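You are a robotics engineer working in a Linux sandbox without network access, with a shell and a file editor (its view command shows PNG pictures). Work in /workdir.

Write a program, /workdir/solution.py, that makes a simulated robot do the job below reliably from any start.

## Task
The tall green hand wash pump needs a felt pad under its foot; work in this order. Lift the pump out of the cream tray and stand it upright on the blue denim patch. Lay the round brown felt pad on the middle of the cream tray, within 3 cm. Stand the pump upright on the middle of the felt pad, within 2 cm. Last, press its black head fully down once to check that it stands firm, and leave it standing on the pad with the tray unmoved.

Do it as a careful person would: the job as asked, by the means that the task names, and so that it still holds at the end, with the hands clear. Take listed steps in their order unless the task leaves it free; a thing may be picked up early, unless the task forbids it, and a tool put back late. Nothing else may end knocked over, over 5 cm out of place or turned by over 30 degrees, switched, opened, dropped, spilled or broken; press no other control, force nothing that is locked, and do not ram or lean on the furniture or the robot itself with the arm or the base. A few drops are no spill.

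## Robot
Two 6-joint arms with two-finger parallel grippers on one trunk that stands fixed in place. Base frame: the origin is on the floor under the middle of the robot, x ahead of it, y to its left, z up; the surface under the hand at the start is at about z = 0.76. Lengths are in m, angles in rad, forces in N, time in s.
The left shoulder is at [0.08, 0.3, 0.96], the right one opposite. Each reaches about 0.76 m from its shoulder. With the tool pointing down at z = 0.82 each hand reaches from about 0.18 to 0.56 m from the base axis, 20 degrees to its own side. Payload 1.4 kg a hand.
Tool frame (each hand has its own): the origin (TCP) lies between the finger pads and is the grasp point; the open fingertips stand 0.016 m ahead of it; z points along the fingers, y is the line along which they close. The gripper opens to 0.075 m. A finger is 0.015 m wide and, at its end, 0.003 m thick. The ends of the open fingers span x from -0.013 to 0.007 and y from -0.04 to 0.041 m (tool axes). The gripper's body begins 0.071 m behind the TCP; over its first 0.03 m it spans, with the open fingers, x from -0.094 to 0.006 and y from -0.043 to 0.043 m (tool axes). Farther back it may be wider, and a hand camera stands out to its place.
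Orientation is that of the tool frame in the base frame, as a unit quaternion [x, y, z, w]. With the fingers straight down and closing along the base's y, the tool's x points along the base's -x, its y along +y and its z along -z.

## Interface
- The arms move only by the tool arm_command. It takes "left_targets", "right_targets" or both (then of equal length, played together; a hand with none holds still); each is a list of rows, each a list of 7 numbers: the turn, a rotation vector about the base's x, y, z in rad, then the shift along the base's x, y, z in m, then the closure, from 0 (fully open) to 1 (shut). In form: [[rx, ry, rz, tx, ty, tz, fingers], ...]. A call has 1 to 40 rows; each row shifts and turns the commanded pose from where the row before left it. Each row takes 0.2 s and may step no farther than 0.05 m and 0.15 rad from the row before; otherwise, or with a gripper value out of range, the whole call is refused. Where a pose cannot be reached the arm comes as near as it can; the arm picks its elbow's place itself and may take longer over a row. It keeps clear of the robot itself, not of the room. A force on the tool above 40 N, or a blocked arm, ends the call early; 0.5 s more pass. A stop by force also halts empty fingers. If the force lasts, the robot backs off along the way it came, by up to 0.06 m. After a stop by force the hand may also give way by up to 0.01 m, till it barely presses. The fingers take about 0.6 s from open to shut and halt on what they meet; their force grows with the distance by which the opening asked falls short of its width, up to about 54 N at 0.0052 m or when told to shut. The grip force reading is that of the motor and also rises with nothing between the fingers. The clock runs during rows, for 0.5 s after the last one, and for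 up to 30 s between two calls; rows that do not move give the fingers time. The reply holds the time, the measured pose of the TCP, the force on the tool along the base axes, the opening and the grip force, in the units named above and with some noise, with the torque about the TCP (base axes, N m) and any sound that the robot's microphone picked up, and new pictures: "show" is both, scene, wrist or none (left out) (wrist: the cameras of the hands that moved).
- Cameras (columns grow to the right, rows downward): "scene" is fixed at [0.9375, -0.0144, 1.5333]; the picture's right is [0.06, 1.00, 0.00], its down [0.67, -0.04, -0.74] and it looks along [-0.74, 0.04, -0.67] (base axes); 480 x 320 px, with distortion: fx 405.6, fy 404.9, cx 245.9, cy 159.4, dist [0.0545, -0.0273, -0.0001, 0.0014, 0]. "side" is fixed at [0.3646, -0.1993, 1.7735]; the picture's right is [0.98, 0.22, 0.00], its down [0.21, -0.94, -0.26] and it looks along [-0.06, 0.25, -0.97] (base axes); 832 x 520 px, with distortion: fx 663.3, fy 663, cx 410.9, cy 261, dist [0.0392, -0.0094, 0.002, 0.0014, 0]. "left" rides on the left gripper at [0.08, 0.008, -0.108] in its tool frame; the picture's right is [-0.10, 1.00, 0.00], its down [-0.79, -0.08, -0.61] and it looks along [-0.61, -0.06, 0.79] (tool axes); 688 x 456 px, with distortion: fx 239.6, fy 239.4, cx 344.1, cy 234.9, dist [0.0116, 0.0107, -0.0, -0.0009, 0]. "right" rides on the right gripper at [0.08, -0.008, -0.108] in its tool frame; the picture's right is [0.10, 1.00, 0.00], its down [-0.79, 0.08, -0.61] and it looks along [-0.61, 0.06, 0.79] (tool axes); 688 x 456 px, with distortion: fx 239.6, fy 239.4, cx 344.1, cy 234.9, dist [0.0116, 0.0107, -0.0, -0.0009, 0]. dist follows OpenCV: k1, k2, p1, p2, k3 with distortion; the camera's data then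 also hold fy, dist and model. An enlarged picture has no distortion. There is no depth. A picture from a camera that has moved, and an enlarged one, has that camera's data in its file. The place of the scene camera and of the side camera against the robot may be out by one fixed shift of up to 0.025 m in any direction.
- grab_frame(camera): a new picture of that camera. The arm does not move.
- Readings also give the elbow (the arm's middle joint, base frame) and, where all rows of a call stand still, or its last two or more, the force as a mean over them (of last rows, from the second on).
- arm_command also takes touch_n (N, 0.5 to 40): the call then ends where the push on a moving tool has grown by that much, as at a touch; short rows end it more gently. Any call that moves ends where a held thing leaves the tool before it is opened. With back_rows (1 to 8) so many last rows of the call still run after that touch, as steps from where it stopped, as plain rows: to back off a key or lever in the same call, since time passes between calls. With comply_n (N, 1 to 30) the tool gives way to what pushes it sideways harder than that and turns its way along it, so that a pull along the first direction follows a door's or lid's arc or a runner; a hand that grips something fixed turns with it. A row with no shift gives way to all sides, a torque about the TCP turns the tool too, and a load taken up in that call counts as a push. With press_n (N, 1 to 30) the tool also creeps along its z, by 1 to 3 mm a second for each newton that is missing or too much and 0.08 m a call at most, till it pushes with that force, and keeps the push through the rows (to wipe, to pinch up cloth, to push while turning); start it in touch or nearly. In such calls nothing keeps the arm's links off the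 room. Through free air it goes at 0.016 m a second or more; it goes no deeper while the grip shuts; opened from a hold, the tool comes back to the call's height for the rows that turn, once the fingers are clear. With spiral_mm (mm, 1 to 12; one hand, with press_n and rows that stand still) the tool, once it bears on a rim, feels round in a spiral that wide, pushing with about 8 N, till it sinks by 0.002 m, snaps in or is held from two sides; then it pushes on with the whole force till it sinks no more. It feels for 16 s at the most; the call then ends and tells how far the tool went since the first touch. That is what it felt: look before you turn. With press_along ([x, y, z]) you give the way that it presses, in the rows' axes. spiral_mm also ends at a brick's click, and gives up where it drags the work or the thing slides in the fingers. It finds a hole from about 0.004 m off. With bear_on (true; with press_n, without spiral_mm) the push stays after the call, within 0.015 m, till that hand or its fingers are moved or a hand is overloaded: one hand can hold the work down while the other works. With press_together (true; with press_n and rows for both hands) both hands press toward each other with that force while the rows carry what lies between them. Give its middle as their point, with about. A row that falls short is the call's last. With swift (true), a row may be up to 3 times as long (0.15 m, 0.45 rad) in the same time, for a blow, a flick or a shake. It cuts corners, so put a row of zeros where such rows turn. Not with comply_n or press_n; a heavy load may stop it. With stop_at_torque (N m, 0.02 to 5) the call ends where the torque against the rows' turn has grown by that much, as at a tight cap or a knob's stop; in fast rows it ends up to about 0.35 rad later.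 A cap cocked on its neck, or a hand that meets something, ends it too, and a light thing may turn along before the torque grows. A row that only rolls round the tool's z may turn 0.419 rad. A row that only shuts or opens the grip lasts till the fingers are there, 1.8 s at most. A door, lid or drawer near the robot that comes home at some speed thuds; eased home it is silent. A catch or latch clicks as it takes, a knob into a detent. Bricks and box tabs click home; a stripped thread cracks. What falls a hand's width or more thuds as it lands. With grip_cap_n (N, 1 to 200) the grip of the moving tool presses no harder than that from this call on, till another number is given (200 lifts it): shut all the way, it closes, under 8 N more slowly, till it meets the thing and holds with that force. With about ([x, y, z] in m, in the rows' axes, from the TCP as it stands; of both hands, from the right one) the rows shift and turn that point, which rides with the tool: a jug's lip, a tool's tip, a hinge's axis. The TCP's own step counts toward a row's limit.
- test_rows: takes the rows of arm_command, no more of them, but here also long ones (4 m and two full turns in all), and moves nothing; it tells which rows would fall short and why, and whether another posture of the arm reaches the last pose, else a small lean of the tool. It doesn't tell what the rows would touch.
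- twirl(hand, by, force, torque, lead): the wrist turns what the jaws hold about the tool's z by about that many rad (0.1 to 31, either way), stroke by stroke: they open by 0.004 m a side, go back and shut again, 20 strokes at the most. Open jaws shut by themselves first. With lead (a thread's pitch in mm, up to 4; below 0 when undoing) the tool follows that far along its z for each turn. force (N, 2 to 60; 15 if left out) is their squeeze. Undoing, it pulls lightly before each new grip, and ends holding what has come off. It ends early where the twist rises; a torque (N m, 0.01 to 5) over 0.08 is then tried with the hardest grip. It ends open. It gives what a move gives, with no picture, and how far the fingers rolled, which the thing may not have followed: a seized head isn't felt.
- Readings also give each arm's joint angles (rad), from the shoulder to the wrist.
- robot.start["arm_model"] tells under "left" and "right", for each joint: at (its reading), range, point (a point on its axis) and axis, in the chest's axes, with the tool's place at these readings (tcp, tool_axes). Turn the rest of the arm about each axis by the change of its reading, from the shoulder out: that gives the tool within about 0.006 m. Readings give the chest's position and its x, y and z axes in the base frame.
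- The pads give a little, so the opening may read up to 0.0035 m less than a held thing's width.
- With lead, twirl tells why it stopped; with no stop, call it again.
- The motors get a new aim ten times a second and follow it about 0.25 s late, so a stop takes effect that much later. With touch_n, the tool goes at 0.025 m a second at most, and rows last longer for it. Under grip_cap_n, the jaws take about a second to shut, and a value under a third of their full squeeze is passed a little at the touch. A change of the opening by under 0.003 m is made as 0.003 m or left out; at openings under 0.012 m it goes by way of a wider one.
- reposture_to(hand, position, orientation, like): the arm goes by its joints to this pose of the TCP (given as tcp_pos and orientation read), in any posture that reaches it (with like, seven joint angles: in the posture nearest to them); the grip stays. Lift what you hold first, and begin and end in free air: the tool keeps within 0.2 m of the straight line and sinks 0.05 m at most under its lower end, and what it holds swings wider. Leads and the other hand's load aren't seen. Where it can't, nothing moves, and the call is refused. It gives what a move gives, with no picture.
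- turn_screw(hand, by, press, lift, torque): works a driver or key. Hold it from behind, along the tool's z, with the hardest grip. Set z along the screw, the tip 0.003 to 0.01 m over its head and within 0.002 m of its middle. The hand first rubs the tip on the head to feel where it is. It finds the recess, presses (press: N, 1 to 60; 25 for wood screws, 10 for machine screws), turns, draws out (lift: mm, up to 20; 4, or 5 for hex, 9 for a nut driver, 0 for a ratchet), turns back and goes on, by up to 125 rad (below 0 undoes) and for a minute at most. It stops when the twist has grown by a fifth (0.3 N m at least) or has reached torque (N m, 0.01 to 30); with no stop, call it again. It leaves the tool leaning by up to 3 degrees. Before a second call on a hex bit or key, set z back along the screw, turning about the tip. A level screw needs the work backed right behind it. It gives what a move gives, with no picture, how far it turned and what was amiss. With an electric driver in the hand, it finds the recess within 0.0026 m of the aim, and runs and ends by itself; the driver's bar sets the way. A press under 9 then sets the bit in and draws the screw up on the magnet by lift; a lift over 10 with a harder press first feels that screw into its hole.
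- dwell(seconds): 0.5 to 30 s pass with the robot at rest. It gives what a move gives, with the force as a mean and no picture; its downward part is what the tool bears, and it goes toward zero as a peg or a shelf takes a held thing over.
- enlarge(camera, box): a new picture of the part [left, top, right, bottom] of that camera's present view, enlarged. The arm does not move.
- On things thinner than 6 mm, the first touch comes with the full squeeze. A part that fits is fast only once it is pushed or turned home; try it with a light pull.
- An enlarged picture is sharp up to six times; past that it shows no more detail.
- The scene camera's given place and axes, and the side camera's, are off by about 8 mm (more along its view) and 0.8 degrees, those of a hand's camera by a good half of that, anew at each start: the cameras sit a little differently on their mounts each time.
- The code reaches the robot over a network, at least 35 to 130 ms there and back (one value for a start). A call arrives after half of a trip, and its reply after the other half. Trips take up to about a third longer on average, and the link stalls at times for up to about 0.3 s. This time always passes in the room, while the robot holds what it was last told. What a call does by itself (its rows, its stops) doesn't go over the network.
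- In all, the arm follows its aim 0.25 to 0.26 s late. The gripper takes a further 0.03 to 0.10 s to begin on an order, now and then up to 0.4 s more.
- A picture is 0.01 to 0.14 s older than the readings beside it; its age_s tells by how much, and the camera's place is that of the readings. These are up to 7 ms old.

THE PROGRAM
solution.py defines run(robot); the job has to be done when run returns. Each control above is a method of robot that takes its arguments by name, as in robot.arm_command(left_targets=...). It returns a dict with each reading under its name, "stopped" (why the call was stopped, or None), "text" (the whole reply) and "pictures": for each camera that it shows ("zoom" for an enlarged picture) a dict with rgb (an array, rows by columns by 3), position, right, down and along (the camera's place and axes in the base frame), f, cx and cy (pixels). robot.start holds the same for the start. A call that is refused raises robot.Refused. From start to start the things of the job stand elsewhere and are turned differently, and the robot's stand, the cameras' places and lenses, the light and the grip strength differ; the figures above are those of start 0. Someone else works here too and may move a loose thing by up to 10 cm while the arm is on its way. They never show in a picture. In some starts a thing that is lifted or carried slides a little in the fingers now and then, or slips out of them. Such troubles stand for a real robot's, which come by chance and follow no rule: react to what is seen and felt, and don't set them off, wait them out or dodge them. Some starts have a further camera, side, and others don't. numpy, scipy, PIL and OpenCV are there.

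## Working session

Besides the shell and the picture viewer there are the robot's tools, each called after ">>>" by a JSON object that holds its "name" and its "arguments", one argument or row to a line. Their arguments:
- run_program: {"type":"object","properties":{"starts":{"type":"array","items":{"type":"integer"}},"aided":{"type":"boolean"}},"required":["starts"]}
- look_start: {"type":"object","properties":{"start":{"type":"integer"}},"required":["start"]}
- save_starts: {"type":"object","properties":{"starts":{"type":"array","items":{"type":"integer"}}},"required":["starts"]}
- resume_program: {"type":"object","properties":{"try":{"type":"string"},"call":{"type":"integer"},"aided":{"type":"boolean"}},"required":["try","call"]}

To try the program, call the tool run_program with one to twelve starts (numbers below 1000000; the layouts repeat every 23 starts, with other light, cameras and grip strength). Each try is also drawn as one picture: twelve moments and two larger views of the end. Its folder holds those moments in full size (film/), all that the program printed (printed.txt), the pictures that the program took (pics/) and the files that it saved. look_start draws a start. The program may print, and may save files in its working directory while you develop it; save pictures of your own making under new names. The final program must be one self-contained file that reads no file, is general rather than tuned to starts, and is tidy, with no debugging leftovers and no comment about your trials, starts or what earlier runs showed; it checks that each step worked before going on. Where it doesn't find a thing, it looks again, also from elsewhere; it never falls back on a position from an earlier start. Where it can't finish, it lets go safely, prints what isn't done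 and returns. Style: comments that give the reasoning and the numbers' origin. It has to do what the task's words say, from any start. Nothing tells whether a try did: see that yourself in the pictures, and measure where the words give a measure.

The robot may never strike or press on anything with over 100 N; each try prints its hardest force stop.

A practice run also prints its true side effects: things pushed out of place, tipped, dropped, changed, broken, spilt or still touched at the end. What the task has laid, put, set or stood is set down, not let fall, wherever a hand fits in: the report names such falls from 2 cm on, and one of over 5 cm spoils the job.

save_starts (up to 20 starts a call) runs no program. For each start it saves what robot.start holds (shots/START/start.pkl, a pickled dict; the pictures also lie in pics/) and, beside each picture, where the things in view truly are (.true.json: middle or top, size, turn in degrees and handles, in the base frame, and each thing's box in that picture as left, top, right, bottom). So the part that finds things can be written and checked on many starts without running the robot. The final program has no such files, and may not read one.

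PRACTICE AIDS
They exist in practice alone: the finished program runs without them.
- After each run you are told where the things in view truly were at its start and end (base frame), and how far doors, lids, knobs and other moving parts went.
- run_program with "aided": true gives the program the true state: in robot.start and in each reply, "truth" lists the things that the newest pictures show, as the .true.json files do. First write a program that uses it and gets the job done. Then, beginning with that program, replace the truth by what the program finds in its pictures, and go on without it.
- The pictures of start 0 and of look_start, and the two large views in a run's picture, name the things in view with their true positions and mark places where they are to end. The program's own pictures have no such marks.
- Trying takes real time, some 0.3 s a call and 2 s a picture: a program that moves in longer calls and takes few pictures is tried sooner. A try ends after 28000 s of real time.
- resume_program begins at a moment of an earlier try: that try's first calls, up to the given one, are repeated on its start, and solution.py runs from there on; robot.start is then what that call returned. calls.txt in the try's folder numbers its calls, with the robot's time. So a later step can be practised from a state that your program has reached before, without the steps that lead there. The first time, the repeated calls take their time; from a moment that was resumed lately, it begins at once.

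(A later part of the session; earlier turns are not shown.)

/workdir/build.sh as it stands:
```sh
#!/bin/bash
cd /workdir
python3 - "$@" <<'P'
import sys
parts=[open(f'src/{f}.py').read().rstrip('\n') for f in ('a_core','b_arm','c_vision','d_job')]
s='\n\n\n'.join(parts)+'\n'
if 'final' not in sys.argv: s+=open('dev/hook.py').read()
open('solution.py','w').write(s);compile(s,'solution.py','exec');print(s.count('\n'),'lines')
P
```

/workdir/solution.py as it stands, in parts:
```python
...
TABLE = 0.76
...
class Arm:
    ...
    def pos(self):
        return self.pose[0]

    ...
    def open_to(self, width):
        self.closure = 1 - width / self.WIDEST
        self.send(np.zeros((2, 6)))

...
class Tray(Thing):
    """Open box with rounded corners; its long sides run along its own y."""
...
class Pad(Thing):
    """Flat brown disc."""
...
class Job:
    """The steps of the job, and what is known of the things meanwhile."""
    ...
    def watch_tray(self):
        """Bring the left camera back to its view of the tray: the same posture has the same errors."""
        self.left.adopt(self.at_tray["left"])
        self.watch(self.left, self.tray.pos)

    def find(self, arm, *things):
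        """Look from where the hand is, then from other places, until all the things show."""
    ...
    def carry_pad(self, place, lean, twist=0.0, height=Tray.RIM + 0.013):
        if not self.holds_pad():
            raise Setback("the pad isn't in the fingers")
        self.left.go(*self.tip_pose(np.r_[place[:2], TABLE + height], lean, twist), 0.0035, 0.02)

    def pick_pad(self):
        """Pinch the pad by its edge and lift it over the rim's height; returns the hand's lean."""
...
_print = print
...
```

```bash
cd /workdir && sed -n '/== carry_pad/,$p' runs/023_start2014/trace.txt | grep -v '^== \(find\|carry\|tray_l\)' | grep -v "tip_depth\|fit Pump\|collar" | sed 's/denim.*//; s/F \[.*//' | cut -c1-140 | head -190
```

```text
61 l mv [ 0.9 -0.8 43.9] at [357.9 147.9 820.5] err [-0.5  0.4 -2.3] [0.2 0.5 0.2] 
62 l mv [  66.6 -154.5    2.3] at [424.7  -6.7 826.4] err [ 0.2 -0.1  3.6] [ 0.1 -0.3 -0.1] 
63 l mv [-0.2  0.1 -3.6] at [424.7  -8.7 823.1] err [ 0.2 -2.1  0.4] [-0.3 -0.2  0.2] 
64 PIC left foot [ 425. -273.  764.] tilt [0. 0.]/0 pad [430  -4 804] tray [521 -43] 
     locate Tray 0.78/43 [515.2 -50.9 759.8] tilt [0. 0.] moved [ 87.7 -41.7  -0. ] dtcp [-3.3  3.5 -1.9] [ 0.7  0.6 -0.1]
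65 l mv [ 90.6 -43.2   1.6] at [512.2 -46.2 824.3] err [0.2 2.2 1.5] [ 0.3 -0.1  0.2] 
66 PIC left foot [ 425. -273.  764.] tilt [0. 0.]/0 pad [518 -47 806] tray [521 -43] 
     locate Tray 0.67/46 [517.4 -49.1 759.9] tilt [0. 0.] moved [2.1 1.8 0. ] dtcp [-1.  -0.1 -1.5] [-0.1  0.3 -0.1]
67 l mv [ 2.9 -0.3 -0. ] at [514.6 -47.2 822.8] err [ 0.5 -0.5  0. ] [0.1 0.2 0.1] 
68 l mv [ -0.5   0.5 -27. ] at [513.8 -45.3 793.6] err [-0.3  1.4 -2.2] [-0.1 -0.1  0.1] 
== leave_pad
69 l mv [ 0.3 -1.4 -7.8] at [514.6 -48.2 787.6] err [ 0.5 -1.5  1.8] [ 0.2 -0.3 -0.6] 
70 l mv [ 0.  0. -2.] at [514.6 -48.5 783.7] err [-0.  -0.4 -1.9] [-0.1 -0.1 -0. ] 
71 l mv [ 0.  0. -2.] at [514.7 -48.7 783.7] err [ 0.1 -0.2  2. ] [-0.  -0.1  0. ] 
72 l mv [0. 0. 0.] at [514.8 -48.6 783.4] err [ 0.1  0.1 -0.3] [ 0.   0.1 -0. ] 
73 l mv [0. 0. 0.] at [514.5 -48.9 783.2] err [-0.3 -0.3 -0.2] [0.2 0.2 0. ] 
74 l mv [0. 0. 0.] at [514.8 -48.9 783.6] err [ 0.3 -0.   0.4] [-0.  0.  0.] 
75 l mv [0.  0.  2.1] at [513.3 -47.1 784.6] err [-1.5  1.8 -1.1] [0.3 0.4 0. ] 
76 l mv [0.  0.  1.1] at [513.2 -47.3 784.6] err [-0.1 -0.2 -1.1] [ 0.  -0.  -0.1] 
77 l mv [0.  0.  1.1] at [513.4 -47.1 784.8] err [ 0.2  0.2 -0.9] [-0.1 -0.1  0.1] 
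78 l mv [0. 0. 1.] at [513.2 -47.4 784.9] err [-0.2 -0.3 -0.9] [ 0.  -0.  -0.1] 
79 l mv [0. 0. 1.] at [513.1 -47.3 785.6] err [-0.1  0.2 -0.3] [-0.  0.  0.] 
80 l mv [0. 0. 1.] at [514.  -48.1 788.5] err [ 0.9 -0.8  1.9] [-0.1 -0.1 -0. ] 
81 l grip 0.52 w 36.1 0.0 at [513.9 -48.2 788.4]
82 l mv [ 0.  0. 50.] at [511.5 -44.7 828.8] err [-2.4  3.5 -9.6] [0.5 0.8 0.1] 
83 l mv [ 2.4 -3.5  9.6] at [514.4 -47.8 842.9] err [0.4 0.3 4.5] [-0.1 -0.1  0.1] 
84 l grip 0.00 w 75.0 0.1 at [514.5 -47.8 843. ]
== pad_off_middle
== watch_tray
85 l mv [-158.9  121.9  129.1] at [361.9  69.3 974.1] err [ 3.5 -2.9  4.1] [-0.8 -0.3  0.2] 
86 PIC left foot [ 425. -273.  764.] tilt [0. 0.]/0 pad [523 -47 766] tray [521 -43] 
     locate Pad 1.00/32 [519.7 -56.6 764. ] tilt [ 0. -0.] moved [ 2.3 -7.4 -0. ] dtcp [-0.3  0.2  1.8] [-0.2 -0.2 -0.1]
     locate Tray 0.89/87 [515.2 -52.1 759.9] tilt [-0.  0.] moved [-2.2 -3.   0. ] dtcp [-0.3  0.1  0.3] [-0.  0. -0.]
   >> pad_off_middle 2.6030684259743646
== pump_to_pad
== grasp_pump
87 PIC right foot [ 425. -273.  764.] tilt [0. 0.]/0 pad [523 -47 766] tray [521 -43] 
     locate Pump 1.00/76 [ 409.6 -274.2  764. ] tilt [-0.  0.] moved [ 0.3 -0.1 -0. ] dtcp [-0.   0.3  0.1] [0.  0.1 0.1]
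88 r mv [5.2 1.3 5.1] at [ 299.5 -281.9  897.8] err [-0.4  0.5 -1.2] [0.3 0.3 0.3] 
89 PIC right foot [ 425. -273.  764.] tilt [0. 0.]/0 pad [523 -47 766] tray [521 -43] 
     locate Pump 1.00/76 [ 409.4 -273.1  764. ] tilt [-0.  0.] moved [-0.2  1.1  0. ] dtcp [-0.   0.2 -0. ] [0.1 0.  0. ]
90 r mv [ 55.2   4.3 -28.7] at [ 354.3 -276.2  867.6] err [-0.3  1.1 -1.4] [ 0.2 -0.5 -0. ] 
91 PIC right foot [ 425. -273.  764.] tilt [0. 0.]/0 pad [523 -47 766] tray [521 -43] 
     locate Pump 0.97/74 [ 410.4 -272.5  764. ] tilt [-0.   0.1] moved [ 1.   0.7 -0. ] dtcp [0.1 0.3 0.3] [0.1 0.1 0.1]
92 r mv [56.   3.4  1. ] at [ 413.2 -274.4  871.8] err [ 2.9 -1.9  2.8] [-0.4  0.1 -0.5] 
93 r mv [-2.9  1.9 -2.8] at [ 408.3 -270.3  867.8] err [-2.1  2.2 -1.1] [0.3 0.3 0.4] 
94 r mv [ 2.1 -2.2  1.1] at [ 410.1 -273.3  868.9] err [-0.3 -0.8 -0.1] [-0.  -0.1 -0.1] 
95 PIC right foot [ 425. -273.  764.] tilt [0. 0.]/0 pad [523 -47 766] tray [521 -43] 
     locate Pump 0.97/64 [ 411.4 -275.   763.9] tilt [-0.  0.] moved [ 1.  -2.5 -0. ] dtcp [-0.2  0.3 -0. ] [-0.   0.1  0.1]
96 r mv [ 1.5 -2.   0.1] at [ 410.7 -275.3  868.7] err [-0.7 -0.3 -0.2] [-0.1 -0.1 -0.1] 
97 r grip 1.00 w 45.4 33.1 at [ 413.  -276.   870.5]
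98 PIC right foot [ 425.  -273.5  764. ] tilt [ 0. -1.]/1 pad [523 -47 766] tray [521 -43] 
   !! STOPPED stopped in row 7 (right hand): the held thing left the tool; the commanded pose is now the measured one
   >> Setback: the right arm was stopped: stopped in row 7 (right hand): the held thing left the tool; the commanded pose is now the measure
== free_hands
== free_left
100 l mv [ 0.   0.  10.6] at [363.   68.3 986.6] err [ 1.4 -1.1  1.6] [-0.1 -0.3  0.1] 
101 l grip 0.00 w 75.0 0.1 at [362.9  68.  986.5]
== free_right
== let_go
102 r grip 0.32 w 51.0 0.0 at [ 419.5 -275.9  925.4]
103 r grip 0.32 w 51.0 0.1 at [ 419.5 -275.9  925.4]
104 r grip 0.25 w 56.0 0.1 at [ 419.6 -275.8  925.4]
105 r grip 0.00 w 75.0 0.0 at [ 419.6 -275.6  925.4]
106 r mv [-54.9  -3.7   5. ] at [ 363.8 -279.   926.8] err [-1.   0.3 -3.6] [-0.   0.3 -0.2] 
107 r mv [-53.9  -4.   28.6] at [ 311.6 -282.4  962.7] err [1.8 0.6 7.3] [-0.1 -0.6 -0.1] 
== pump_to_pad
== grasp_pump
108 PIC right foot [ 413.  -276.2  764. ] tilt [ 0. -1.]/1 pad [523 -47 766] tray [521 -43] 
     locate Pump 0.95/52 [ 397.2 -276.9  763.9] tilt [-0. -0.] moved [-26.2  -1.8   0. ] dtcp [-0.2 -0.3 -0.4] [-0.1  0.1  0. ]
109 r mv [-24.   -1.8 -63.3] at [ 283.8 -284.2  892. ] err [-3.7  0.3 -7. ] [-0.1  0.9  0.1] 
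110 PIC right foot [ 413.  -276.2  764. ] tilt [ 0. -1.]/1 pad [523 -47 766] tray [521 -43] 
     locate Pump 0.99/75 [ 396.1 -276.9  763.8] tilt [-0. -0.] moved [-1.2 -0.1 -0.1] dtcp [ 0.2 -0.5  0.5] [-0.1 -0.  -0.2]
111 r mv [ 57.2   3.9 -23.6] at [ 341.  -282.3  865.4] err [-0.2 -1.6 -3.5] [ 0.4 -0.   0.1] 
112 PIC right foot [ 413.  -276.2  764. ] tilt [ 0. -1.]/1 pad [523 -47 766] tray [521 -43] 
     locate Pump 0.96/73 [ 398.3 -278.7  763.8] tilt [-0. -0.] moved [ 2.2 -1.7 -0. ] dtcp [ 0.  -0.2  0.2] [-0.1  0.1 -0. ]
113 r mv [57.3  3.8  3.3] at [ 400.9 -277.7  871.6] err [2.7 1.  2.8] [-0.1 -0.8 -0.3] 
114 r mv [-2.7 -1.  -2.8] at [ 395.4 -278.5  866.8] err [-2.9  0.2 -2. ] [-0.2  0.9  0.1] 
115 r mv [ 2.9 -0.2  2. ] at [ 398.6 -279.3  869.2] err [ 0.4 -0.6  0.4] [ 0.2 -0.1  0.2] 
116 PIC right foot [ 413.  -276.2  764. ] tilt [ 0. -1.]/1 pad [523 -47 766] tray [521 -43] 
     locate Pump 0.92/70 [ 398.1 -279.2  763.8] tilt [-0. -0.] moved [-0.1 -0.5  0. ] dtcp [-0.2  0.2 -0.5] [-0.1  0.2  0.1]
117 r mv [-0.3 -0.1  0.1] at [ 398.4 -278.7  869.6] err [0.3 0.5 0.8] [-0.2 -0.2 -0.1] 
118 r grip 1.00 w 45.4 33.5 at [ 397.2 -278.1  869.2]
119 PIC right foot [ 413.8 -276.2  764. ] tilt [-1. -1.]/1 pad [523 -47 766] tray [521 -43] 
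120 r mv [-0.  -0.  48.2] at [ 401.6 -276.5  919.8] err [4.5 1.6 2.5] [ 0.  -0.4  0.4] 
121 r mv [-4.5 -1.6 -2.5] at [ 397.  -280.4  918. ] err [-0.1 -2.2  0.6] [-0.2 -0.  -0.5] 
122 PIC right foot [ 413.8 -277.2  812. ] tilt [-1. -1.]/1 pad [523 -47 766] tray [521 -43] 
123 r mv [107.9 177.5   2.1] at [ 504.4 -104.7  920. ] err [0.5 0.  2.1] [ 0.2 -0.8 -0.3] 
124 PIC right foot [ 520.  -101.2  815. ] tilt [ 0. -1.]/0 pad [523 -47 766] tray [521 -43] 
== pad_off_middle
== watch_tray
125 PIC left foot [ 520.  -101.2  815. ] tilt [ 0. -1.]/0 pad [523 -47 766] tray [521 -43] 
     locate Pad 1.00/32 [517.  -55.1 763.8] tilt [ 0. -0.] moved [ 0.2 -0.9 -0.1] dtcp [-0.   0.1  0.3] [-0. -0. -0.]
     locate Tray 0.82/78 [515.1 -52.7 759.9] tilt [-0.  0.] moved [-0.1 -0.6 -0. ] dtcp [-0.5  0.4  0.5] [ 0.  -0.  -0.1]
   >> pad_off_middle 2.4582106979578415
126 r mv [ 2.9 57.2 -2.1] at [507.1 -47.  919. ] err [-0.2  0.5  1.1] [0.2 0.3 0.2] 
127 PIC right foot [520.5 -44.  814. ] tilt [1. 0.]/1 pad [523 -47 766] tray [521 -43] 
== set_down
128 r mv [  0.2  -0.5 -27.1] at [507.1 -46.2 892.9] err [-0.2  1.3  1.1] [-0.1  0.2  0.1] 
129 PIC right foot [521.2 -43.  788. ] tilt [1. 0.]/1 pad [523 -47 766] tray [521 -43] 
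130 r mv [  0.2  -1.3 -13.1] at [506.9 -48.9 879.7] err [-0.4 -1.4 -0.2] [-0.  -0.1  0.1] 
131 r mv [ 0.  0. -2.] at [507.4 -48.7 876.8] err [ 0.5  0.2 -0.9] [ 0.  0. -0.] 
132 r mv [ 0.  0. -2.] at [507.4 -48.8 875.8] err [ 0.1 -0.1  1. ] [ 0.  -0.1 -0. ] 
133 r mv [ 0.  0. -2.] at [507.4 -49.  873.2] err [-0.  -0.2 -0.6] [-0.  0.  0.] 
134 r mv [ 0.  0. -2.] at [508.2 -48.4 873.1] err [0.7 0.6 1.9] [ 0.2 -0.2  0. ] 
135 r mv [0. 0. 0.] at [508.5 -48.3 872.7] err [ 0.3  0.1 -0.4] [-0.  -0.1 -0.2] 
136 r mv [0. 0. 0.] at [508.1 -48.  872.4] err [-0.4  0.3 -0.3] [-0.   0.1  0. ] 
137 r mv [0. 0. 0.] at [507.8 -47.8 871.9] err [-0.3  0.2 -0.5] [0.1 0.  0.1] 
138 r mv [0. 0. 0.] at [507.7 -47.7 871.2] err [-0.1  0.1 -0.7] [ 0.  0. -0.] 
== watch_tray
139 PIC left foot [524. -43. 767.] tilt [0. 0.]/0 pad [524 -46 765] tray [521 -43] 
     locate HeldPump 0.91/40 [517.7 -51.8 767.9] tilt [0.  0.2] moved [-0.1  2.8 -0.1] dtcp [ 0. -0.  0.] [-0. -0. -0.]
   >> spy [517.7 -51.8 767.9]
== let_go
140 r grip 0.32 w 51.5 0.1 at [507.8 -47.1 872.3]
141 r grip 0.32 w 51.5 0.0 at [507.8 -47.1 872.3]
142 r grip 0.25 w 56.6 0.0 at [507.7 -47.1 872.3]
143 r grip 0.00 w 75.0 0.1 at [507.7 -47.  872.3]
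144 r mv [-47.9 -27.1   5. ] at [456.8 -77.2 867.7] err [-3.1 -3.1 -9.6] [-1.1  1.8 -0. ] 
145 r mv [3.1 3.1 9.6] at [459.7 -73.6 877. ] err [-0.2  0.4 -0.4] [0.  0.1 0. ] 
146 r mv [-47.7 -27.5  25.4] at [413.2 -99.6 905. ] err [1.2 1.5 2.7] [ 0.5 -0.7 -0. ] 
147 PIC left foot [524.  -41.8 768. ] tilt [0. 1.]/1 pad [524 -46 766] tray [521 -43] 
     locate Pump 0.86/65 [518.  -49.8 768.1] tilt [0. 0.] moved [1.4 4.9 0.1] dtcp [-0.  0. -0.] [ 0.  0. -0.]
     locate Pad NOT FOUND moved [0. 0. 0.] dtcp [-0.  0. -0.] [ 0.  0. -0.]
148 r mv [ 0.  0. 80.] at [ 412.  -101.1  984.4] err [-1.1 -1.5 -0.6] [-0.3  0.4  0.1] 
149 r mv [-76.7 -44.7 -14.4] at [ 337.8 -146.5  972. ] err [ 2.4 -0.7  2. ] [ 0.5 -0.3 -0.5] 
150 PIC right foot [524.  -41.8 768. ] tilt [0. 1.]/1 pad [524 -46 766] tray [521 -43] 
     locate Pump 0.97/74 [503.9 -40.4 768. ] tilt [-0.  0.] moved [-5.9  7.5  0. ] dtcp [-0.4  2.8  0.9] [0.9 0.2 0.7]
== press_head
== touch_head
151 l grip 1.00 w 0.0 31.7 at [363.3  68.  989. ]
152 PIC right foot [524.  -41.8 768. ] tilt [0. 1.]/1 pad [524 -46 766] tray [521 -43] 
     locate Pump 0.99/75 [504.  -39.3 768. ] tilt [0. 0.] moved [0.1 1.1 0. ] dtcp [ 0.1  0.4 -0.3] [ 0.1 -0.   0.1]
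153 l mv [100.7 -76.6   5.2] at [463.4  -8.5 993.6] err [-0.6  0.  -0.6] [ 0.4  0.  -0.1] 
154 PIC left foot [524.  -41.8 768. ] tilt [0. 1.]/1 pad [524 -46 766] tray [521 -43] 
     locate Pump 0.99/67 [523.7 -48.2 768. ] tilt [0. 0.] moved [ 5.7  1.6 -0. ] dtcp [-0.3  0.8  1.6] [ 0.2 -0.2 -0.6]
155 PIC right foot [524.  -41.8 768. ] tilt [0. 1.]/1 pad [524 -46 766] tray [521 -43] 
     locate Pump 0.96/73 [504.3 -38.7 768. ] tilt [0. 0.] moved [0.4 1.7 0. ] dtcp [ 0.2  0.2 -0.2] [ 0.1 -0.1  0. ]
156 l mv [ 54.2 -35.8 -15. ] at [516.8 -44.4 979.1] err [-0.5 -1.  -1.1] [ 0.1 -0.2 -0.2] 
157 PIC left foot [524.  -41.8 768. ] tilt [0. 1.]/1 pad [524 -46 766] tray [521 -43] 
     locate Pump 0.97/38 [526.3 -41.8 768. ] tilt [0. 0.] moved [2.6 6.4 0. ] dtcp [-0.2  0.5 -0.8] [ 0.2  0.1 -0.1]
158 PIC right foot [524.  -41.8 768. ] tilt [0. 1.]/1 pad [524 -46 766] tray [521 -43] 
     locate Pump 0.97/74 [504.9 -37.9 768. ] tilt [0. 0.] moved [1.  2.5 0. ] dtcp [ 0.5  0.4 -0.2] [ 0.1 -0.1  0. ]
159 l mv [ 3.2  6.9 -6. ] at [521.7 -38.3 967.9] err [ 1.8 -1.2 -4.4] [-0.1 -0.  -0. ] 
160 l mv [-1.8  1.2  4.4] at [518.3 -35.8 970.3] err [-1.6  1.3 -1.9] [0.3 0.7 0.2] 
161 PIC left foot [524.  -41.8 768. ] tilt [0. 1.]/1 pad [524 -46 766] tray [521 -43] 
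     locate Pump 1.00/47 [525.  -42.1 768.1] tilt [0. 0.] moved [-1.3 -0.3  0.1] dtcp [-0.6  0.5 -0.6] [0.1 0.2 0.1]
162 l mv [ 0.9 -2.1 -1.4] at [518.4 -38.1 969.3] err [-0.1 -0.8  1. ] [-0.1 -0.4 -0.3] 
163 l mv [ 0.1  0.8 -5. ] at [520.8 -36.7 966.8] err [2.3 0.7 2.5] [-0.3 -0.3  0.5] 
164 l mv [-2.3 -0.7 -1. ] at [517.9 -38.1 966. ] err [-0.6 -0.7  0.2] [-0.  -0.  -0.3] 
165 PIC left foot [524.  -41.8 768. ] tilt [0. 1.]/1 head 0.0014 pad [524 -46 766] tray [521 -43] 
166 l mv [ 0.6  0.7 -0.8] at [518.7 -35.6 964.2] err [ 0.1  1.7 -1. ] [ 0.1 -0.   0. ] 
167 PIC left foot [524.  -41.8 768. ] tilt [0. 1.]/1 head 0.0031 pad [524 -46 766] tray [521 -43] 
168 l mv [-0.1 -1.7 -1.8] at [517.4 -38.2 961.7] err [-1.2 -0.8 -0.7] [ 0.  -0.  -0.1] 
169 PIC left foot [524.  -41.8 767. ] tilt [0. 1.]/1 head 0.0043 pad [524 -46 766] tray [521 -43] 
170 l mv [ 1.2  0.8 -2.5] at [518.8 -36.4 959.9] err [0.2 1.  0.7] [-0.   0.   0.1] 
171 PIC left foot [524.  -41.8 767. ] tilt [0. 1.]/1 head 0.0057 pad [524 -46 766] tray [521 -43] 
172 l mv [-0.2 -1.  -1.8] at [517.1 -38.3 958.3] err [-1.5 -0.9  0.2] [-0.1  0.3 -0.4] 
173 PIC left foot [524.  -42.8 767. ] tilt [0. 1.]/1 head 0.007 pad [524 -46 766] tray [521 -43] 
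   !! heard click
174 l mv [ 1.5  0.9 -1.6] at [518.3 -36.2 956.5] err [-0.3  1.2 -0.2] [0.1 0.1 0. ] 
175 PIC left foot [524.  -41.8 767. ] tilt [0. 1.]/1 head 0.008 pad [524 -46 766] tray [521 -43] 
176 l mv [ 0.3 -1.2 -1.8] at [517.4 -38.9 954.8] err [-1.2 -1.5  0.1] [ 0.  -0.  -0.1] 
177 PIC left foot [524.  -42.8 767. ] tilt [0. 1.]/0 head 0.0092 pad [524 -46 766] tray [521 -43] 
178 l mv [ 1.2  1.5 -1.7] at [518.9 -37.2 953.1] err [ 0.4  0.2 -0.1] [0.1 0.4 0.3] 
179 PIC left foot [524.  -42.8 767. ] tilt [0. 1.]/0 head 0.0104 pad [524 -46 766] tray [521 -43] 
180 l mv [-0.4 -0.2 -1.8] at [519.1 -36.9 950.5] err [ 0.6  0.5 -0.8] [ 0.  -0.1 -0.1] 
181 PIC left foot [525.  -42.8 767. ] tilt [0. 1.]/0 head 0.0124 pad [524 -46 766] tray [521 -43] 
182 l mv [-0.6 -0.5 -2.6] at [520.2 -37.9 949.2] err [ 1.7 -0.5  1.4] [-0.3 -0.3 -0.1] 
183 PIC left foot [525.2 -43.  768. ] tilt [1. 0.]/1 head 0.013 pad [525 -46 766] tray [521 -43] 
184 l mv [-1.7  0.5 -1.2] at [518.7 -37.2 949. ] err [0.2 0.2 1. ] [-0.  -0.1  0. ] 
185 PIC left foot [526. -42. 767.] tilt [0. 0.]/0 head 0.013 pad [525 -46 766] tray [521 -43] 
186 l mv [-0.2 -0.2  3.5] at [518.  -35.8 953.6] err [-0.5  1.6  1. ] [0.2 0.3 0. ] 
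187 l mv [ 0.5 -1.6  3.5] at [519.1 -39.3 956.2] err [ 0.5 -1.9 -0.8] [-0.3 -0.1  0.3] 
188 l mv [-0.5  1.9  3.5] at [518.4 -36.5 961.2] err [-0.2  0.9  1.5] [ 0.2 -0.2 -0. ] 
189 l mv [ 0.2 -0.9  3.5] at [519.4 -35.8 964.7] err [ 0.8  1.5 -0. ] [-0.1 -0.2  0. ] 
190 l mv [-0.8 -1.5  3.5] at [518.8 -37.9 968. ] err [ 0.3 -0.6 -0.2] [0.3 0.1 0.2] 
191 l mv [-0.3  0.6  3.5] at [518.  -37.3 970.9] err [-0.5  0.  -0.6] [0.1 0.2 0. ] 
192 l mv [ 0.5 -0.   3.5] at [518.5 -37.8 976.7] err [-0.1 -0.4  2.3] [-0.3 -0.3  0.1] 
193 l mv [ 0.1  0.4 12.6] at [517.1 -37.8 990.5] err [-1.4 -0.4  1.3] [-0.   0.1 -0.3] 
== watch_tray
194 l mv [-161.1  109.4  -20.1] at [357.9  71.9 963.8] err [ 0.9  2.2 -6.2] [0.7 0.3 0.3] 
== check_end
195 PIC right foot [525.  -42.8 768. ] tilt [0. 1.]/1 pad [525 -47 766] tray [521 -43] 
     locate Pump 0.97/74 [506.3 -39.2 768.1] tilt [ 0. -0.] moved [2.4 1.3 0.1] dtcp [ 0.1 -0.1 -0.3] [-0. -0. -0.]
196 PIC left foot [525.  -42.8 768. ] tilt [0. 1.]/1 pad [525 -47 766] tray [521 -43] 
     locate Pump 0.88/43 [518.2 -52.  768.1] tilt [0. 0.] moved [-6.8 -9.9 -0. ] dtcp [-0.1  0.3  0.3] [ 0.  -0.   0.1]
     locate Tray 0.80/75 [513.8 -53.3 759.9] tilt [-0.  0.] moved [-1.4 -0.5  0. ] dtcp [-0.4  0.6  0.3] [0.1 0.  0.1]
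   >> Finished.
```

```bash
cd /workdir && cat > dev/t_offpad.py <<'P'

_lay = Job.lay_pad; _cnt = [0]
def _lay2(self):
    _cnt[0] += 1
    if _cnt[0] > 1: return _lay(self)
    lean = self.pick_pad()
    offs = [(0.04, 0.07), (-0.035, -0.075), (0.043, 0), (0, -0.09), (-0.04, 0.0), (-0.03, 0.07), (0.04, -0.07)]
    off = offs[np.random.default_rng().integers(len(offs))]; _print('OFF', off)
    self.carry_pad(self.tray.pos, lean); self.find(self.left, self.tray)
    place = np.r_[self.tray.pos[:2] + off, TABLE + Tray.FLOOR]
    self.carry_pad(place, lean); self.left.open_to(0.036); self.left.open_to(0.075)
    self.watch_tray(); self.pad = Pad(np.r_[self.tray.pos[:2], TABLE + Tray.FLOOR])
Job.lay_pad = _lay2
P
./build.sh; cat dev/t_offpad.py >> solution.py
```

```text
1288 lines
```

>>> {"name": "run_program", "arguments": {
  "starts": [3,7,11,17,21],
  "aided": true
}}

```text
start 3: the program ran to its end; ended at 339 s after 269 calls; force stops 0; side effects: none; picture: runs/024_start3/film.png
truly, at the start (base frame, m): hand wash pump middle [0.435, 0.05, 0.84], turned 90.0 degrees; denim patch middle [0.432, -0.218, 0.763], its own corners [[0.519, -0.27, 0.763], [0.505, -0.153, 0.765], [0.348, -0.168, 0.763], [0.362, -0.285, 0.763]], 100% lying open; felt pad middle [0.461, 0.237, 0.762], turned -60.0 degrees; guest tray middle [0.435, 0.05, 0.777], turned 90.0 degrees; hand wash pump head middle [0.442, 0.05, 0.939], slid to -0.0 (shut 0.0, open 0.013); red wool cake middle [0.406, 0.4, 0.79], turned -90.0 degrees; sewing machine sew key middle [0.586, -0.398, 0.925], slid to -0.0 (shut 0.0, open 0.002); sewing machine foot lifter middle [0.626, -0.353, 0.943], turned to 40.0 degrees (shut 0.0, open 40.0); wool winder crank middle [0.479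, 0.56, 0.829], turned to 0.0 degrees (shut 0.0, open 180.0); wool winder spindle middle [0.536, 0.56, 0.873], turned to 0.0 degrees (shut 0.0, open 90.0); white bobbin middle [0.686, -0.22, 0.766], turned 90.0 degrees; blue thread spool middle [0.666, -0.14, 0.781], turned 90.0 degrees; sewing machine middle [0.626, -0.53, 0.899], turned -90.0 degrees; button press ram middle [0.701, 0.129, 0.937], slid to 0.0 (shut 0.0, open 0.076); brass thimble middle [0.626, -0.06, 0.771], turned 90.0 degrees; bare steel bobbin middle [0.736, -0.26, 0.766], turned 90.0 degrees
truly, at the end (base frame, m): hand wash pump middle [0.441, 0.055, 0.844], turned 89.0 degrees; denim patch middle [0.432, -0.218, 0.763], its own corners [[0.519, -0.27, 0.763], [0.505, -0.153, 0.765], [0.348, -0.168, 0.763], [0.362, -0.285, 0.763]], 100% lying open; felt pad middle [0.442, 0.052, 0.766], turned -148.0 degrees; guest tray middle [0.439, 0.056, 0.777], turned 95.0 degrees; hand wash pump head middle [0.448, 0.055, 0.943], slid to -0.0 (shut 0.0, open 0.013); red wool cake middle [0.406, 0.4, 0.79], turned -90.0 degrees; button press lever middle [0.629, 0.098, 1.082], turned to 0.0 degrees (shut 0.0, open 66.0); brass thimble middle [0.626, -0.06, 0.771], turned 90.0 degrees; blue thread spool middle [0.666, -0.14, 0.781], turned 90.0 degrees; sewing machine foot lifter middle [0.626, -0.353, 0.943], turned to 40.0 degrees (shut 0.0, open 40.0); button press ram middle [0.701, 0.129, 0.937], slid to 0.0 (shut 0.0, open 0.076); sewing machine sew key middle [0.586, -0.398, 0.925], slid to -0.0 (shut 0.0, open 0.002)
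truly, parts that move: hand wash pump head slides from 0 (shut) to 13 (open) mm: -0 at the start, -0 to 13 on the way, -0 at the end; sewing machine sew key slides from 0 (shut) to 2 (open) mm: -0 at the start, -0 to -0 on the way, -0 at the end; sewing machine foot lifter turns from 0 (shut) to 40 (open) degrees: 40 at the start, 40 to 40 on the way, 40 at the end; wool winder crank turns from 0 (shut) to 180 (open) degrees: 0 at the start, 0 to 0 on the way, 0 at the end; wool winder spindle turns from 0 (shut) to 90 (open) degrees: 0 at the start, 0 to 0 on the way, 0 at the end; button press ram slides from 0 (shut) to 76 (open) mm: 0 at the start, 0 to 0 on the way, 0 at the end; button press lever turns from 0 (shut) to 66 (open) degrees: 0 at the start, 0 to 0 on the way, 0 at the end; sewing machine switch turns from -7 (shut) to 7 (open) degrees: -7 at the start, -7 to -7 on the way, -7 at the end
OFF (0.04, -0.07)
Setback: the pad has left the middle of the tray.
Setback: something is in the left hand's way.
Finished.
calls 269 pics 72 time 338.6

start 7: the program ran to its end; ended at 306 s after 249 calls; force stops 0; side effects: none; picture: runs/024_start7/film.png
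truly, at the start (base frame, m): hand wash pump middle [0.485, 0.05, 0.84], turned 90.0 degrees; denim patch middle [0.482, -0.218, 0.763], its own corners [[0.569, -0.27, 0.763], [0.555, -0.153, 0.765], [0.398, -0.168, 0.763], [0.412, -0.285, 0.763]], 100% lying open; felt pad middle [0.4, 0.27, 0.762], turned -106.0 degrees; guest tray middle [0.485, 0.05, 0.777], turned 90.0 degrees; hand wash pump head middle [0.492, 0.05, 0.939], slid to -0.0 (shut 0.0, open 0.013); red wool cake middle [0.456, 0.4, 0.79], turned -90.0 degrees; sewing machine sew key middle [0.636, -0.398, 0.925], slid to -0.0 (shut 0.0, open 0.002); wool winder crank middle [0.529, 0.56, 0.829], turned to 0.0 degrees (shut 0.0, open 180.0); wool winder spindle middle [0.586, 0.56, 0.873], turned to 0.0 degrees (shut 0.0, open 90.0); white bobbin middle [0.736, -0.22, 0.766], turned 90.0 degrees; blue thread spool middle [0.716, -0.14, 0.781], turned 90.0 degrees; sewing machine middle [0.676, -0.53, 0.899], turned -90.0 degrees; brass thimble middle [0.676, -0.06, 0.771], turned 90.0 degrees; button press ram middle [0.751, 0.129, 0.937], slid to 0.0 (shut 0.0, open 0.076); button press lever middle [0.679, 0.098, 1.082], turned to 0.0 degrees (shut 0.0, open 66.0); white thread spool middle [0.676, -0.54, 1.049], turned 90.0 degrees
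truly, at the end (base frame, m): hand wash pump middle [0.491, 0.048, 0.844], turned 90.0 degrees; denim patch middle [0.482, -0.218, 0.763], its own corners [[0.569, -0.27, 0.763], [0.555, -0.153, 0.765], [0.398, -0.168, 0.763], [0.412, -0.285, 0.763]], 100% lying open; felt pad middle [0.491, 0.048, 0.766], turned -145.0 degrees; guest tray middle [0.485, 0.049, 0.777], turned 90.0 degrees; hand wash pump head middle [0.497, 0.048, 0.943], slid to -0.0 (shut 0.0, open 0.013); red wool cake middle [0.456, 0.4, 0.79], turned -90.0 degrees; button press lever middle [0.679, 0.098, 1.082], turned to 0.0 degrees (shut 0.0, open 66.0); brass thimble middle [0.676, -0.06, 0.771], turned 90.0 degrees; blue thread spool middle [0.716, -0.14, 0.781], turned 90.0 degrees; sewing machine foot lifter middle [0.676, -0.353, 0.943], turned to 40.0 degrees (shut 0.0, open 40.0); button press ram middle [0.751, 0.129, 0.937], slid to 0.0 (shut 0.0, open 0.076); sewing machine sew key middle [0.636, -0.398, 0.925], slid to -0.0 (shut 0.0, open 0.002)
truly, parts that move: hand wash pump head slides from 0 (shut) to 13 (open) mm: -0 at the start, -0 to 13 on the way, -0 at the end; sewing machine sew key slides from 0 (shut) to 2 (open) mm: -0 at the start, -0 to -0 on the way, -0 at the end; wool winder crank turns from 0 (shut) to 180 (open) degrees: 0 at the start, 0 to 0 on the way, 0 at the end; wool winder spindle turns from 0 (shut) to 90 (open) degrees: 0 at the start, 0 to 0 on the way, 0 at the end; button press ram slides from 0 (shut) to 76 (open) mm: 0 at the start, 0 to 0 on the way, 0 at the end; button press lever turns from 0 (shut) to 66 (open) degrees: 0 at the start, 0 to 0 on the way, 0 at the end; sewing machine switch turns from -7 (shut) to 7 (open) degrees: -7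 at the start, -7 to -7 on the way, -7 at the end; bobbin winder switch turns from -7 (shut) to 7 (open) degrees: -7 at the start, -7 to -7 on the way, -7 at the end
OFF (0.04, 0.07)
Setback: the pad has left the middle of the tray.
Finished.
calls 249 pics 66 time 305.2

start 11: the program ran to its end; ended at 278 s after 233 calls; force stops 0; side effects: none; picture: runs/024_start11/film.png
truly, at the start (base frame, m): hand wash pump middle [0.485, 0.1, 0.84], turned 90.0 degrees; denim patch middle [0.482, -0.168, 0.763], its own corners [[0.569, -0.22, 0.763], [0.555, -0.103, 0.765], [0.398, -0.118, 0.763], [0.412, -0.235, 0.763]], 100% lying open; felt pad middle [0.565, 0.335, 0.762], turned 57.0 degrees; guest tray middle [0.485, 0.1, 0.777], turned 90.0 degrees; hand wash pump head middle [0.492, 0.1, 0.939], slid to -0.0 (shut 0.0, open 0.013); red wool cake middle [0.456, 0.45, 0.79], turned -90.0 degrees; sewing machine sew key middle [0.636, -0.348, 0.925], slid to -0.0 (shut 0.0, open 0.002); wool winder crank middle [0.529, 0.61, 0.829], turned to 0.0 degrees (shut 0.0, open 180.0); sewing machine middle [0.676, -0.48, 0.899], turned -90.0 degrees; wool winder spindle middle [0.586, 0.61, 0.873], turned to 0.0 degrees (shut 0.0, open 90.0); button press lever middle [0.679, 0.148, 1.082], turned to 0.0 degrees (shut 0.0, open 66.0); button press ram middle [0.751, 0.179, 0.937], slid to 0.0 (shut 0.0, open 0.076); white bobbin middle [0.736, -0.17, 0.766], turned 90.0 degrees; sewing machine switch middle [0.618, -0.62, 0.85], turned to -7.0 degrees (shut -7.0, open 7.0); blue thread spool middle [0.716, -0.09, 0.781], turned 90.0 degrees; bare steel bobbin middle [0.786, -0.21, 0.766], turned 90.0 degrees
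truly, at the end (base frame, m): hand wash pump middle [0.478, 0.102, 0.844], turned 93.0 degrees; denim patch middle [0.482, -0.168, 0.763], its own corners [[0.569, -0.22, 0.763], [0.555, -0.103, 0.765], [0.398, -0.118, 0.763], [0.412, -0.235, 0.763]], 100% lying open; felt pad middle [0.482, 0.103, 0.766], turned 22.0 degrees; guest tray middle [0.486, 0.1, 0.777], turned 90.0 degrees; hand wash pump head middle [0.485, 0.103, 0.943], slid to -0.0 (shut 0.0, open 0.013); red wool cake middle [0.456, 0.45, 0.79], turned -90.0 degrees; button press lever middle [0.679, 0.148, 1.082], turned to 0.0 degrees (shut 0.0, open 66.0); brass thimble middle [0.676, -0.01, 0.771], turned 90.0 degrees; blue thread spool middle [0.716, -0.09, 0.781], turned 90.0 degrees; sewing machine foot lifter middle [0.676, -0.303, 0.943], turned to 40.0 degrees (shut 0.0, open 40.0); sewing machine sew key middle [0.636, -0.348, 0.925], slid to -0.0 (shut 0.0, open 0.002); button press ram middle [0.751, 0.179, 0.937], slid to 0.0 (shut 0.0, open 0.076)
truly, parts that move: hand wash pump head slides from 0 (shut) to 13 (open) mm: -0 at the start, -0 to 13 on the way, -0 at the end; sewing machine sew key slides from 0 (shut) to 2 (open) mm: -0 at the start, -0 to -0 on the way, -0 at the end; wool winder crank turns from 0 (shut) to 180 (open) degrees: 0 at the start, 0 to 0 on the way, 0 at the end; wool winder spindle turns from 0 (shut) to 90 (open) degrees: 0 at the start, 0 to 0 on the way, 0 at the end; button press lever turns from 0 (shut) to 66 (open) degrees: 0 at the start, 0 to 0 on the way, 0 at the end; button press ram slides from 0 (shut) to 76 (open) mm: 0 at the start, 0 to 0 on the way, 0 at the end; sewing machine switch turns from -7 (shut) to 7 (open) degrees: -7 at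 the start, -7 to -7 on the way, -7 at the end; sewing machine foot lifter turns from 0 (shut) to 40 (open) degrees: 40 at the start, 40 to 40 on the way, 40 at the end
OFF (0.04, 0.07)
Setback: the pad has left the middle of the tray.
Finished.
calls 233 pics 67 time 277.6

start 17: the program ran to its end; ended at 337 s after 269 calls; force stops 0; side effects: felt pad was let fall 3 cm into its place; picture: runs/024_start17/film.png
truly, at the start (base frame, m): hand wash pump middle [0.435, 0.05, 0.84], turned 90.0 degrees; denim patch middle [0.432, -0.218, 0.763], its own corners [[0.519, -0.27, 0.763], [0.505, -0.153, 0.765], [0.348, -0.168, 0.763], [0.362, -0.285, 0.763]], 100% lying open; felt pad middle [0.381, 0.285, 0.762], turned 72.0 degrees; guest tray middle [0.435, 0.05, 0.777], turned 90.0 degrees; hand wash pump head middle [0.442, 0.05, 0.939], slid to -0.0 (shut 0.0, open 0.013); red wool cake middle [0.406, 0.4, 0.79], turned -90.0 degrees; sewing machine sew key middle [0.586, -0.398, 0.925], slid to -0.0 (shut 0.0, open 0.002); sewing machine foot lifter middle [0.626, -0.353, 0.943], turned to 40.0 degrees (shut 0.0, open 40.0); sewing machine presser foot middle [0.628, -0.398, 0.852], slid to 0.016 (shut 0.0, open 0.016); wool winder crank middle [0.479, 0.56, 0.829], turned to 0.0 degrees (shut 0.0, open 180.0); wool winder spindle middle [0.536, 0.56, 0.873], turned to 0.0 degrees (shut 0.0, open 90.0); white bobbin middle [0.686, -0.22, 0.766], turned 90.0 degrees; blue thread spool middle [0.666, -0.14, 0.781], turned 90.0 degrees; sewing machine middle [0.626, -0.53, 0.899], turned -90.0 degrees; brass thimble middle [0.626, -0.06, 0.771], turned 90.0 degrees; button press ram middle [0.701, 0.129, 0.937], slid to 0.0 (shut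 0.0, open 0.076)
truly, at the end (base frame, m): hand wash pump middle [0.434, -0.22, 0.84], turned 57.0 degrees; denim patch middle [0.432, -0.218, 0.763], its own corners [[0.519, -0.27, 0.763], [0.505, -0.153, 0.765], [0.348, -0.168, 0.763], [0.362, -0.285, 0.763]], 100% lying open; felt pad middle [0.402, 0.119, 0.766], turned 45.0 degrees; guest tray middle [0.435, 0.05, 0.777], turned 90.0 degrees; hand wash pump head middle [0.44, -0.224, 0.939], slid to -0.0 (shut 0.0, open 0.013); red wool cake middle [0.406, 0.4, 0.79], turned -90.0 degrees; sewing machine sew key middle [0.586, -0.398, 0.925], slid to -0.0 (shut 0.0, open 0.002); brass thimble middle [0.626, -0.06, 0.771], turned 90.0 degrees; button press ram middle [0.701, 0.129, 0.937], slid to 0.0 (shut 0.0, open 0.076); sewing machine foot lifter middle [0.626, -0.353, 0.943], turned to 40.0 degrees (shut 0.0, open 40.0); button press lever middle [0.629, 0.098, 1.082], turned to 0.0 degrees (shut 0.0, open 66.0); sewing machine needle bar middle [0.614, -0.398, 0.88], slid to 0.0003 (shut 0.0, open 0.015); sewing machine presser foot middle [0.628, -0.398, 0.852], slid to 0.016 (shut 0.0, open 0.016); blue thread spool middle [0.666, -0.14, 0.781], turned 90.0 degrees; white bobbin middle [0.686, -0.22, 0.766], turned 90.0 degrees; bare steel bobbin middle [0.736, -0.26, 0.766], turned 90.0 degrees
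truly, parts that move: hand wash pump head slides from 0 (shut) to 13 (open) mm: -0 at the start, -0 to -0 on the way, -0 at the end; sewing machine sew key slides from 0 (shut) to 2 (open) mm: -0 at the start, -0 to -0 on the way, -0 at the end; sewing machine foot lifter turns from 0 (shut) to 40 (open) degrees: 40 at the start, 40 to 40 on the way, 40 at the end; sewing machine presser foot slides from 0 (shut) to 16 (open) mm: 16 at the start, 16 to 16 on the way, 16 at the end; wool winder crank turns from 0 (shut) to 180 (open) degrees: 0 at the start, 0 to 0 on the way, 0 at the end; wool winder spindle turns from 0 (shut) to 90 (open) degrees: 0 at the start, 0 to 0 on the way, 0 at the end; button press ram slides from 0 (shut) to 76 (open) mm: 0 at the start, 0 to 0 on the way, 0 at the end; button press lever turns from 0 (shut) to 66 (open) degrees: 0 at the start, 0 to 0 on the way, 0 at the end
OFF (-0.03, 0.07)
Setback: the pad has left the middle of the tray.
Setback: the pad isn't where it was.
Setback: the pad isn't where it was.
Setback: the pad isn't where it was.
Setback: the pad isn't where it was.
Setback: the pad isn't where it was.
Setback: the pad isn't where it was.
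Setback: the pad isn't where it was.
Setback: the pad isn't where it was.
Setback: the pad isn't where it was.
Setback: the pad isn't where it was.
Setback: the pad isn't where it was.
Setback: the pad isn't where it was.
Not done: lay the pad on the middle of the tray; stand the pump on the middle of the pad; press the pump's head fully down; leave the pump on the pad with the tray unmoved.
calls 269 pics 94 time 337.4

start 21: the program ran to its end; ended at 291 s after 248 calls; force stops 0; side effects: none; picture: runs/024_start21/film.png
truly, at the start (base frame, m): hand wash pump middle [0.535, 0.05, 0.84], turned 90.0 degrees; denim patch middle [0.532, -0.218, 0.763], its own corners [[0.619, -0.27, 0.763], [0.605, -0.153, 0.765], [0.448, -0.168, 0.763], [0.462, -0.285, 0.763]], 100% lying open; felt pad middle [0.495, 0.248, 0.762], turned -22.0 degrees; guest tray middle [0.535, 0.05, 0.777], turned 90.0 degrees; hand wash pump head middle [0.542, 0.05, 0.939], slid to -0.0 (shut 0.0, open 0.013); red wool cake middle [0.506, 0.4, 0.79], turned -90.0 degrees; sewing machine sew key middle [0.686, -0.398, 0.925], slid to -0.0 (shut 0.0, open 0.002); wool winder crank middle [0.579, 0.56, 0.829], turned to 0.0 degrees (shut 0.0, open 180.0); sewing machine foot lifter middle [0.726, -0.353, 0.943], turned to 40.0 degrees (shut 0.0, open 40.0); sewing machine presser foot middle [0.728, -0.398, 0.852], slid to 0.016 (shut 0.0, open 0.016); wool winder spindle middle [0.636, 0.56, 0.873], turned to 0.0 degrees (shut 0.0, open 90.0); white bobbin middle [0.786, -0.22, 0.766], turned 90.0 degrees; blue thread spool middle [0.766, -0.14, 0.781], turned 90.0 degrees; sewing machine middle [0.726, -0.53, 0.899], turned -90.0 degrees; brass thimble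 middle [0.726, -0.06, 0.771], turned 90.0 degrees; button press lever middle [0.729, 0.098, 1.082], turned to 0.0 degrees (shut 0.0, open 66.0)
truly, at the end (base frame, m): hand wash pump middle [0.539, 0.039, 0.844], turned 92.0 degrees; denim patch middle [0.532, -0.218, 0.763], its own corners [[0.619, -0.27, 0.763], [0.605, -0.153, 0.765], [0.448, -0.168, 0.763], [0.462, -0.285, 0.763]], 100% lying open; felt pad middle [0.539, 0.04, 0.766], turned -49.0 degrees; guest tray middle [0.535, 0.05, 0.777], turned 90.0 degrees; hand wash pump head middle [0.546, 0.038, 0.943], slid to -0.0 (shut 0.0, open 0.013); red wool cake middle [0.506, 0.4, 0.79], turned -90.0 degrees; button press lever middle [0.729, 0.098, 1.082], turned to 0.0 degrees (shut 0.0, open 66.0); brass thimble middle [0.726, -0.06, 0.771], turned 90.0 degrees; blue thread spool middle [0.766, -0.14, 0.781], turned 90.0 degrees; sewing machine foot lifter middle [0.726, -0.353, 0.943], turned to 40.0 degrees (shut 0.0, open 40.0); sewing machine sew key middle [0.686, -0.398, 0.925], slid to -0.0 (shut 0.0, open 0.002); button press ram middle [0.801, 0.129, 0.937], slid to 0.0 (shut 0.0, open 0.076)
truly, parts that move: hand wash pump head slides from 0 (shut) to 13 (open) mm: -0 at the start, -0 to 13 on the way, -0 at the end; sewing machine sew key slides from 0 (shut) to 2 (open) mm: -0 at the start, -0 to -0 on the way, -0 at the end; wool winder crank turns from 0 (shut) to 180 (open) degrees: 0 at the start, 0 to 0 on the way, 0 at the end; sewing machine foot lifter turns from 0 (shut) to 40 (open) degrees: 40 at the start, 40 to 40 on the way, 40 at the end; sewing machine presser foot slides from 0 (shut) to 16 (open) mm: 16 at the start, 16 to 16 on the way, 16 at the end; wool winder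 spindle turns from 0 (shut) to 90 (open) degrees: 0 at the start, 0 to 0 on the way, 0 at the end; button press lever turns from 0 (shut) to 66 (open) degrees: 0 at the start, 0 to 0 on the way, 0 at the end; button press ram slides from 0 (shut) to 76 (open) mm: 0 at the start, 0 to 0 on the way, 0 at the end
OFF (0, -0.09)
Setback: something is in the left hand's way.
Finished.
calls 248 pics 57 time 290.2
```

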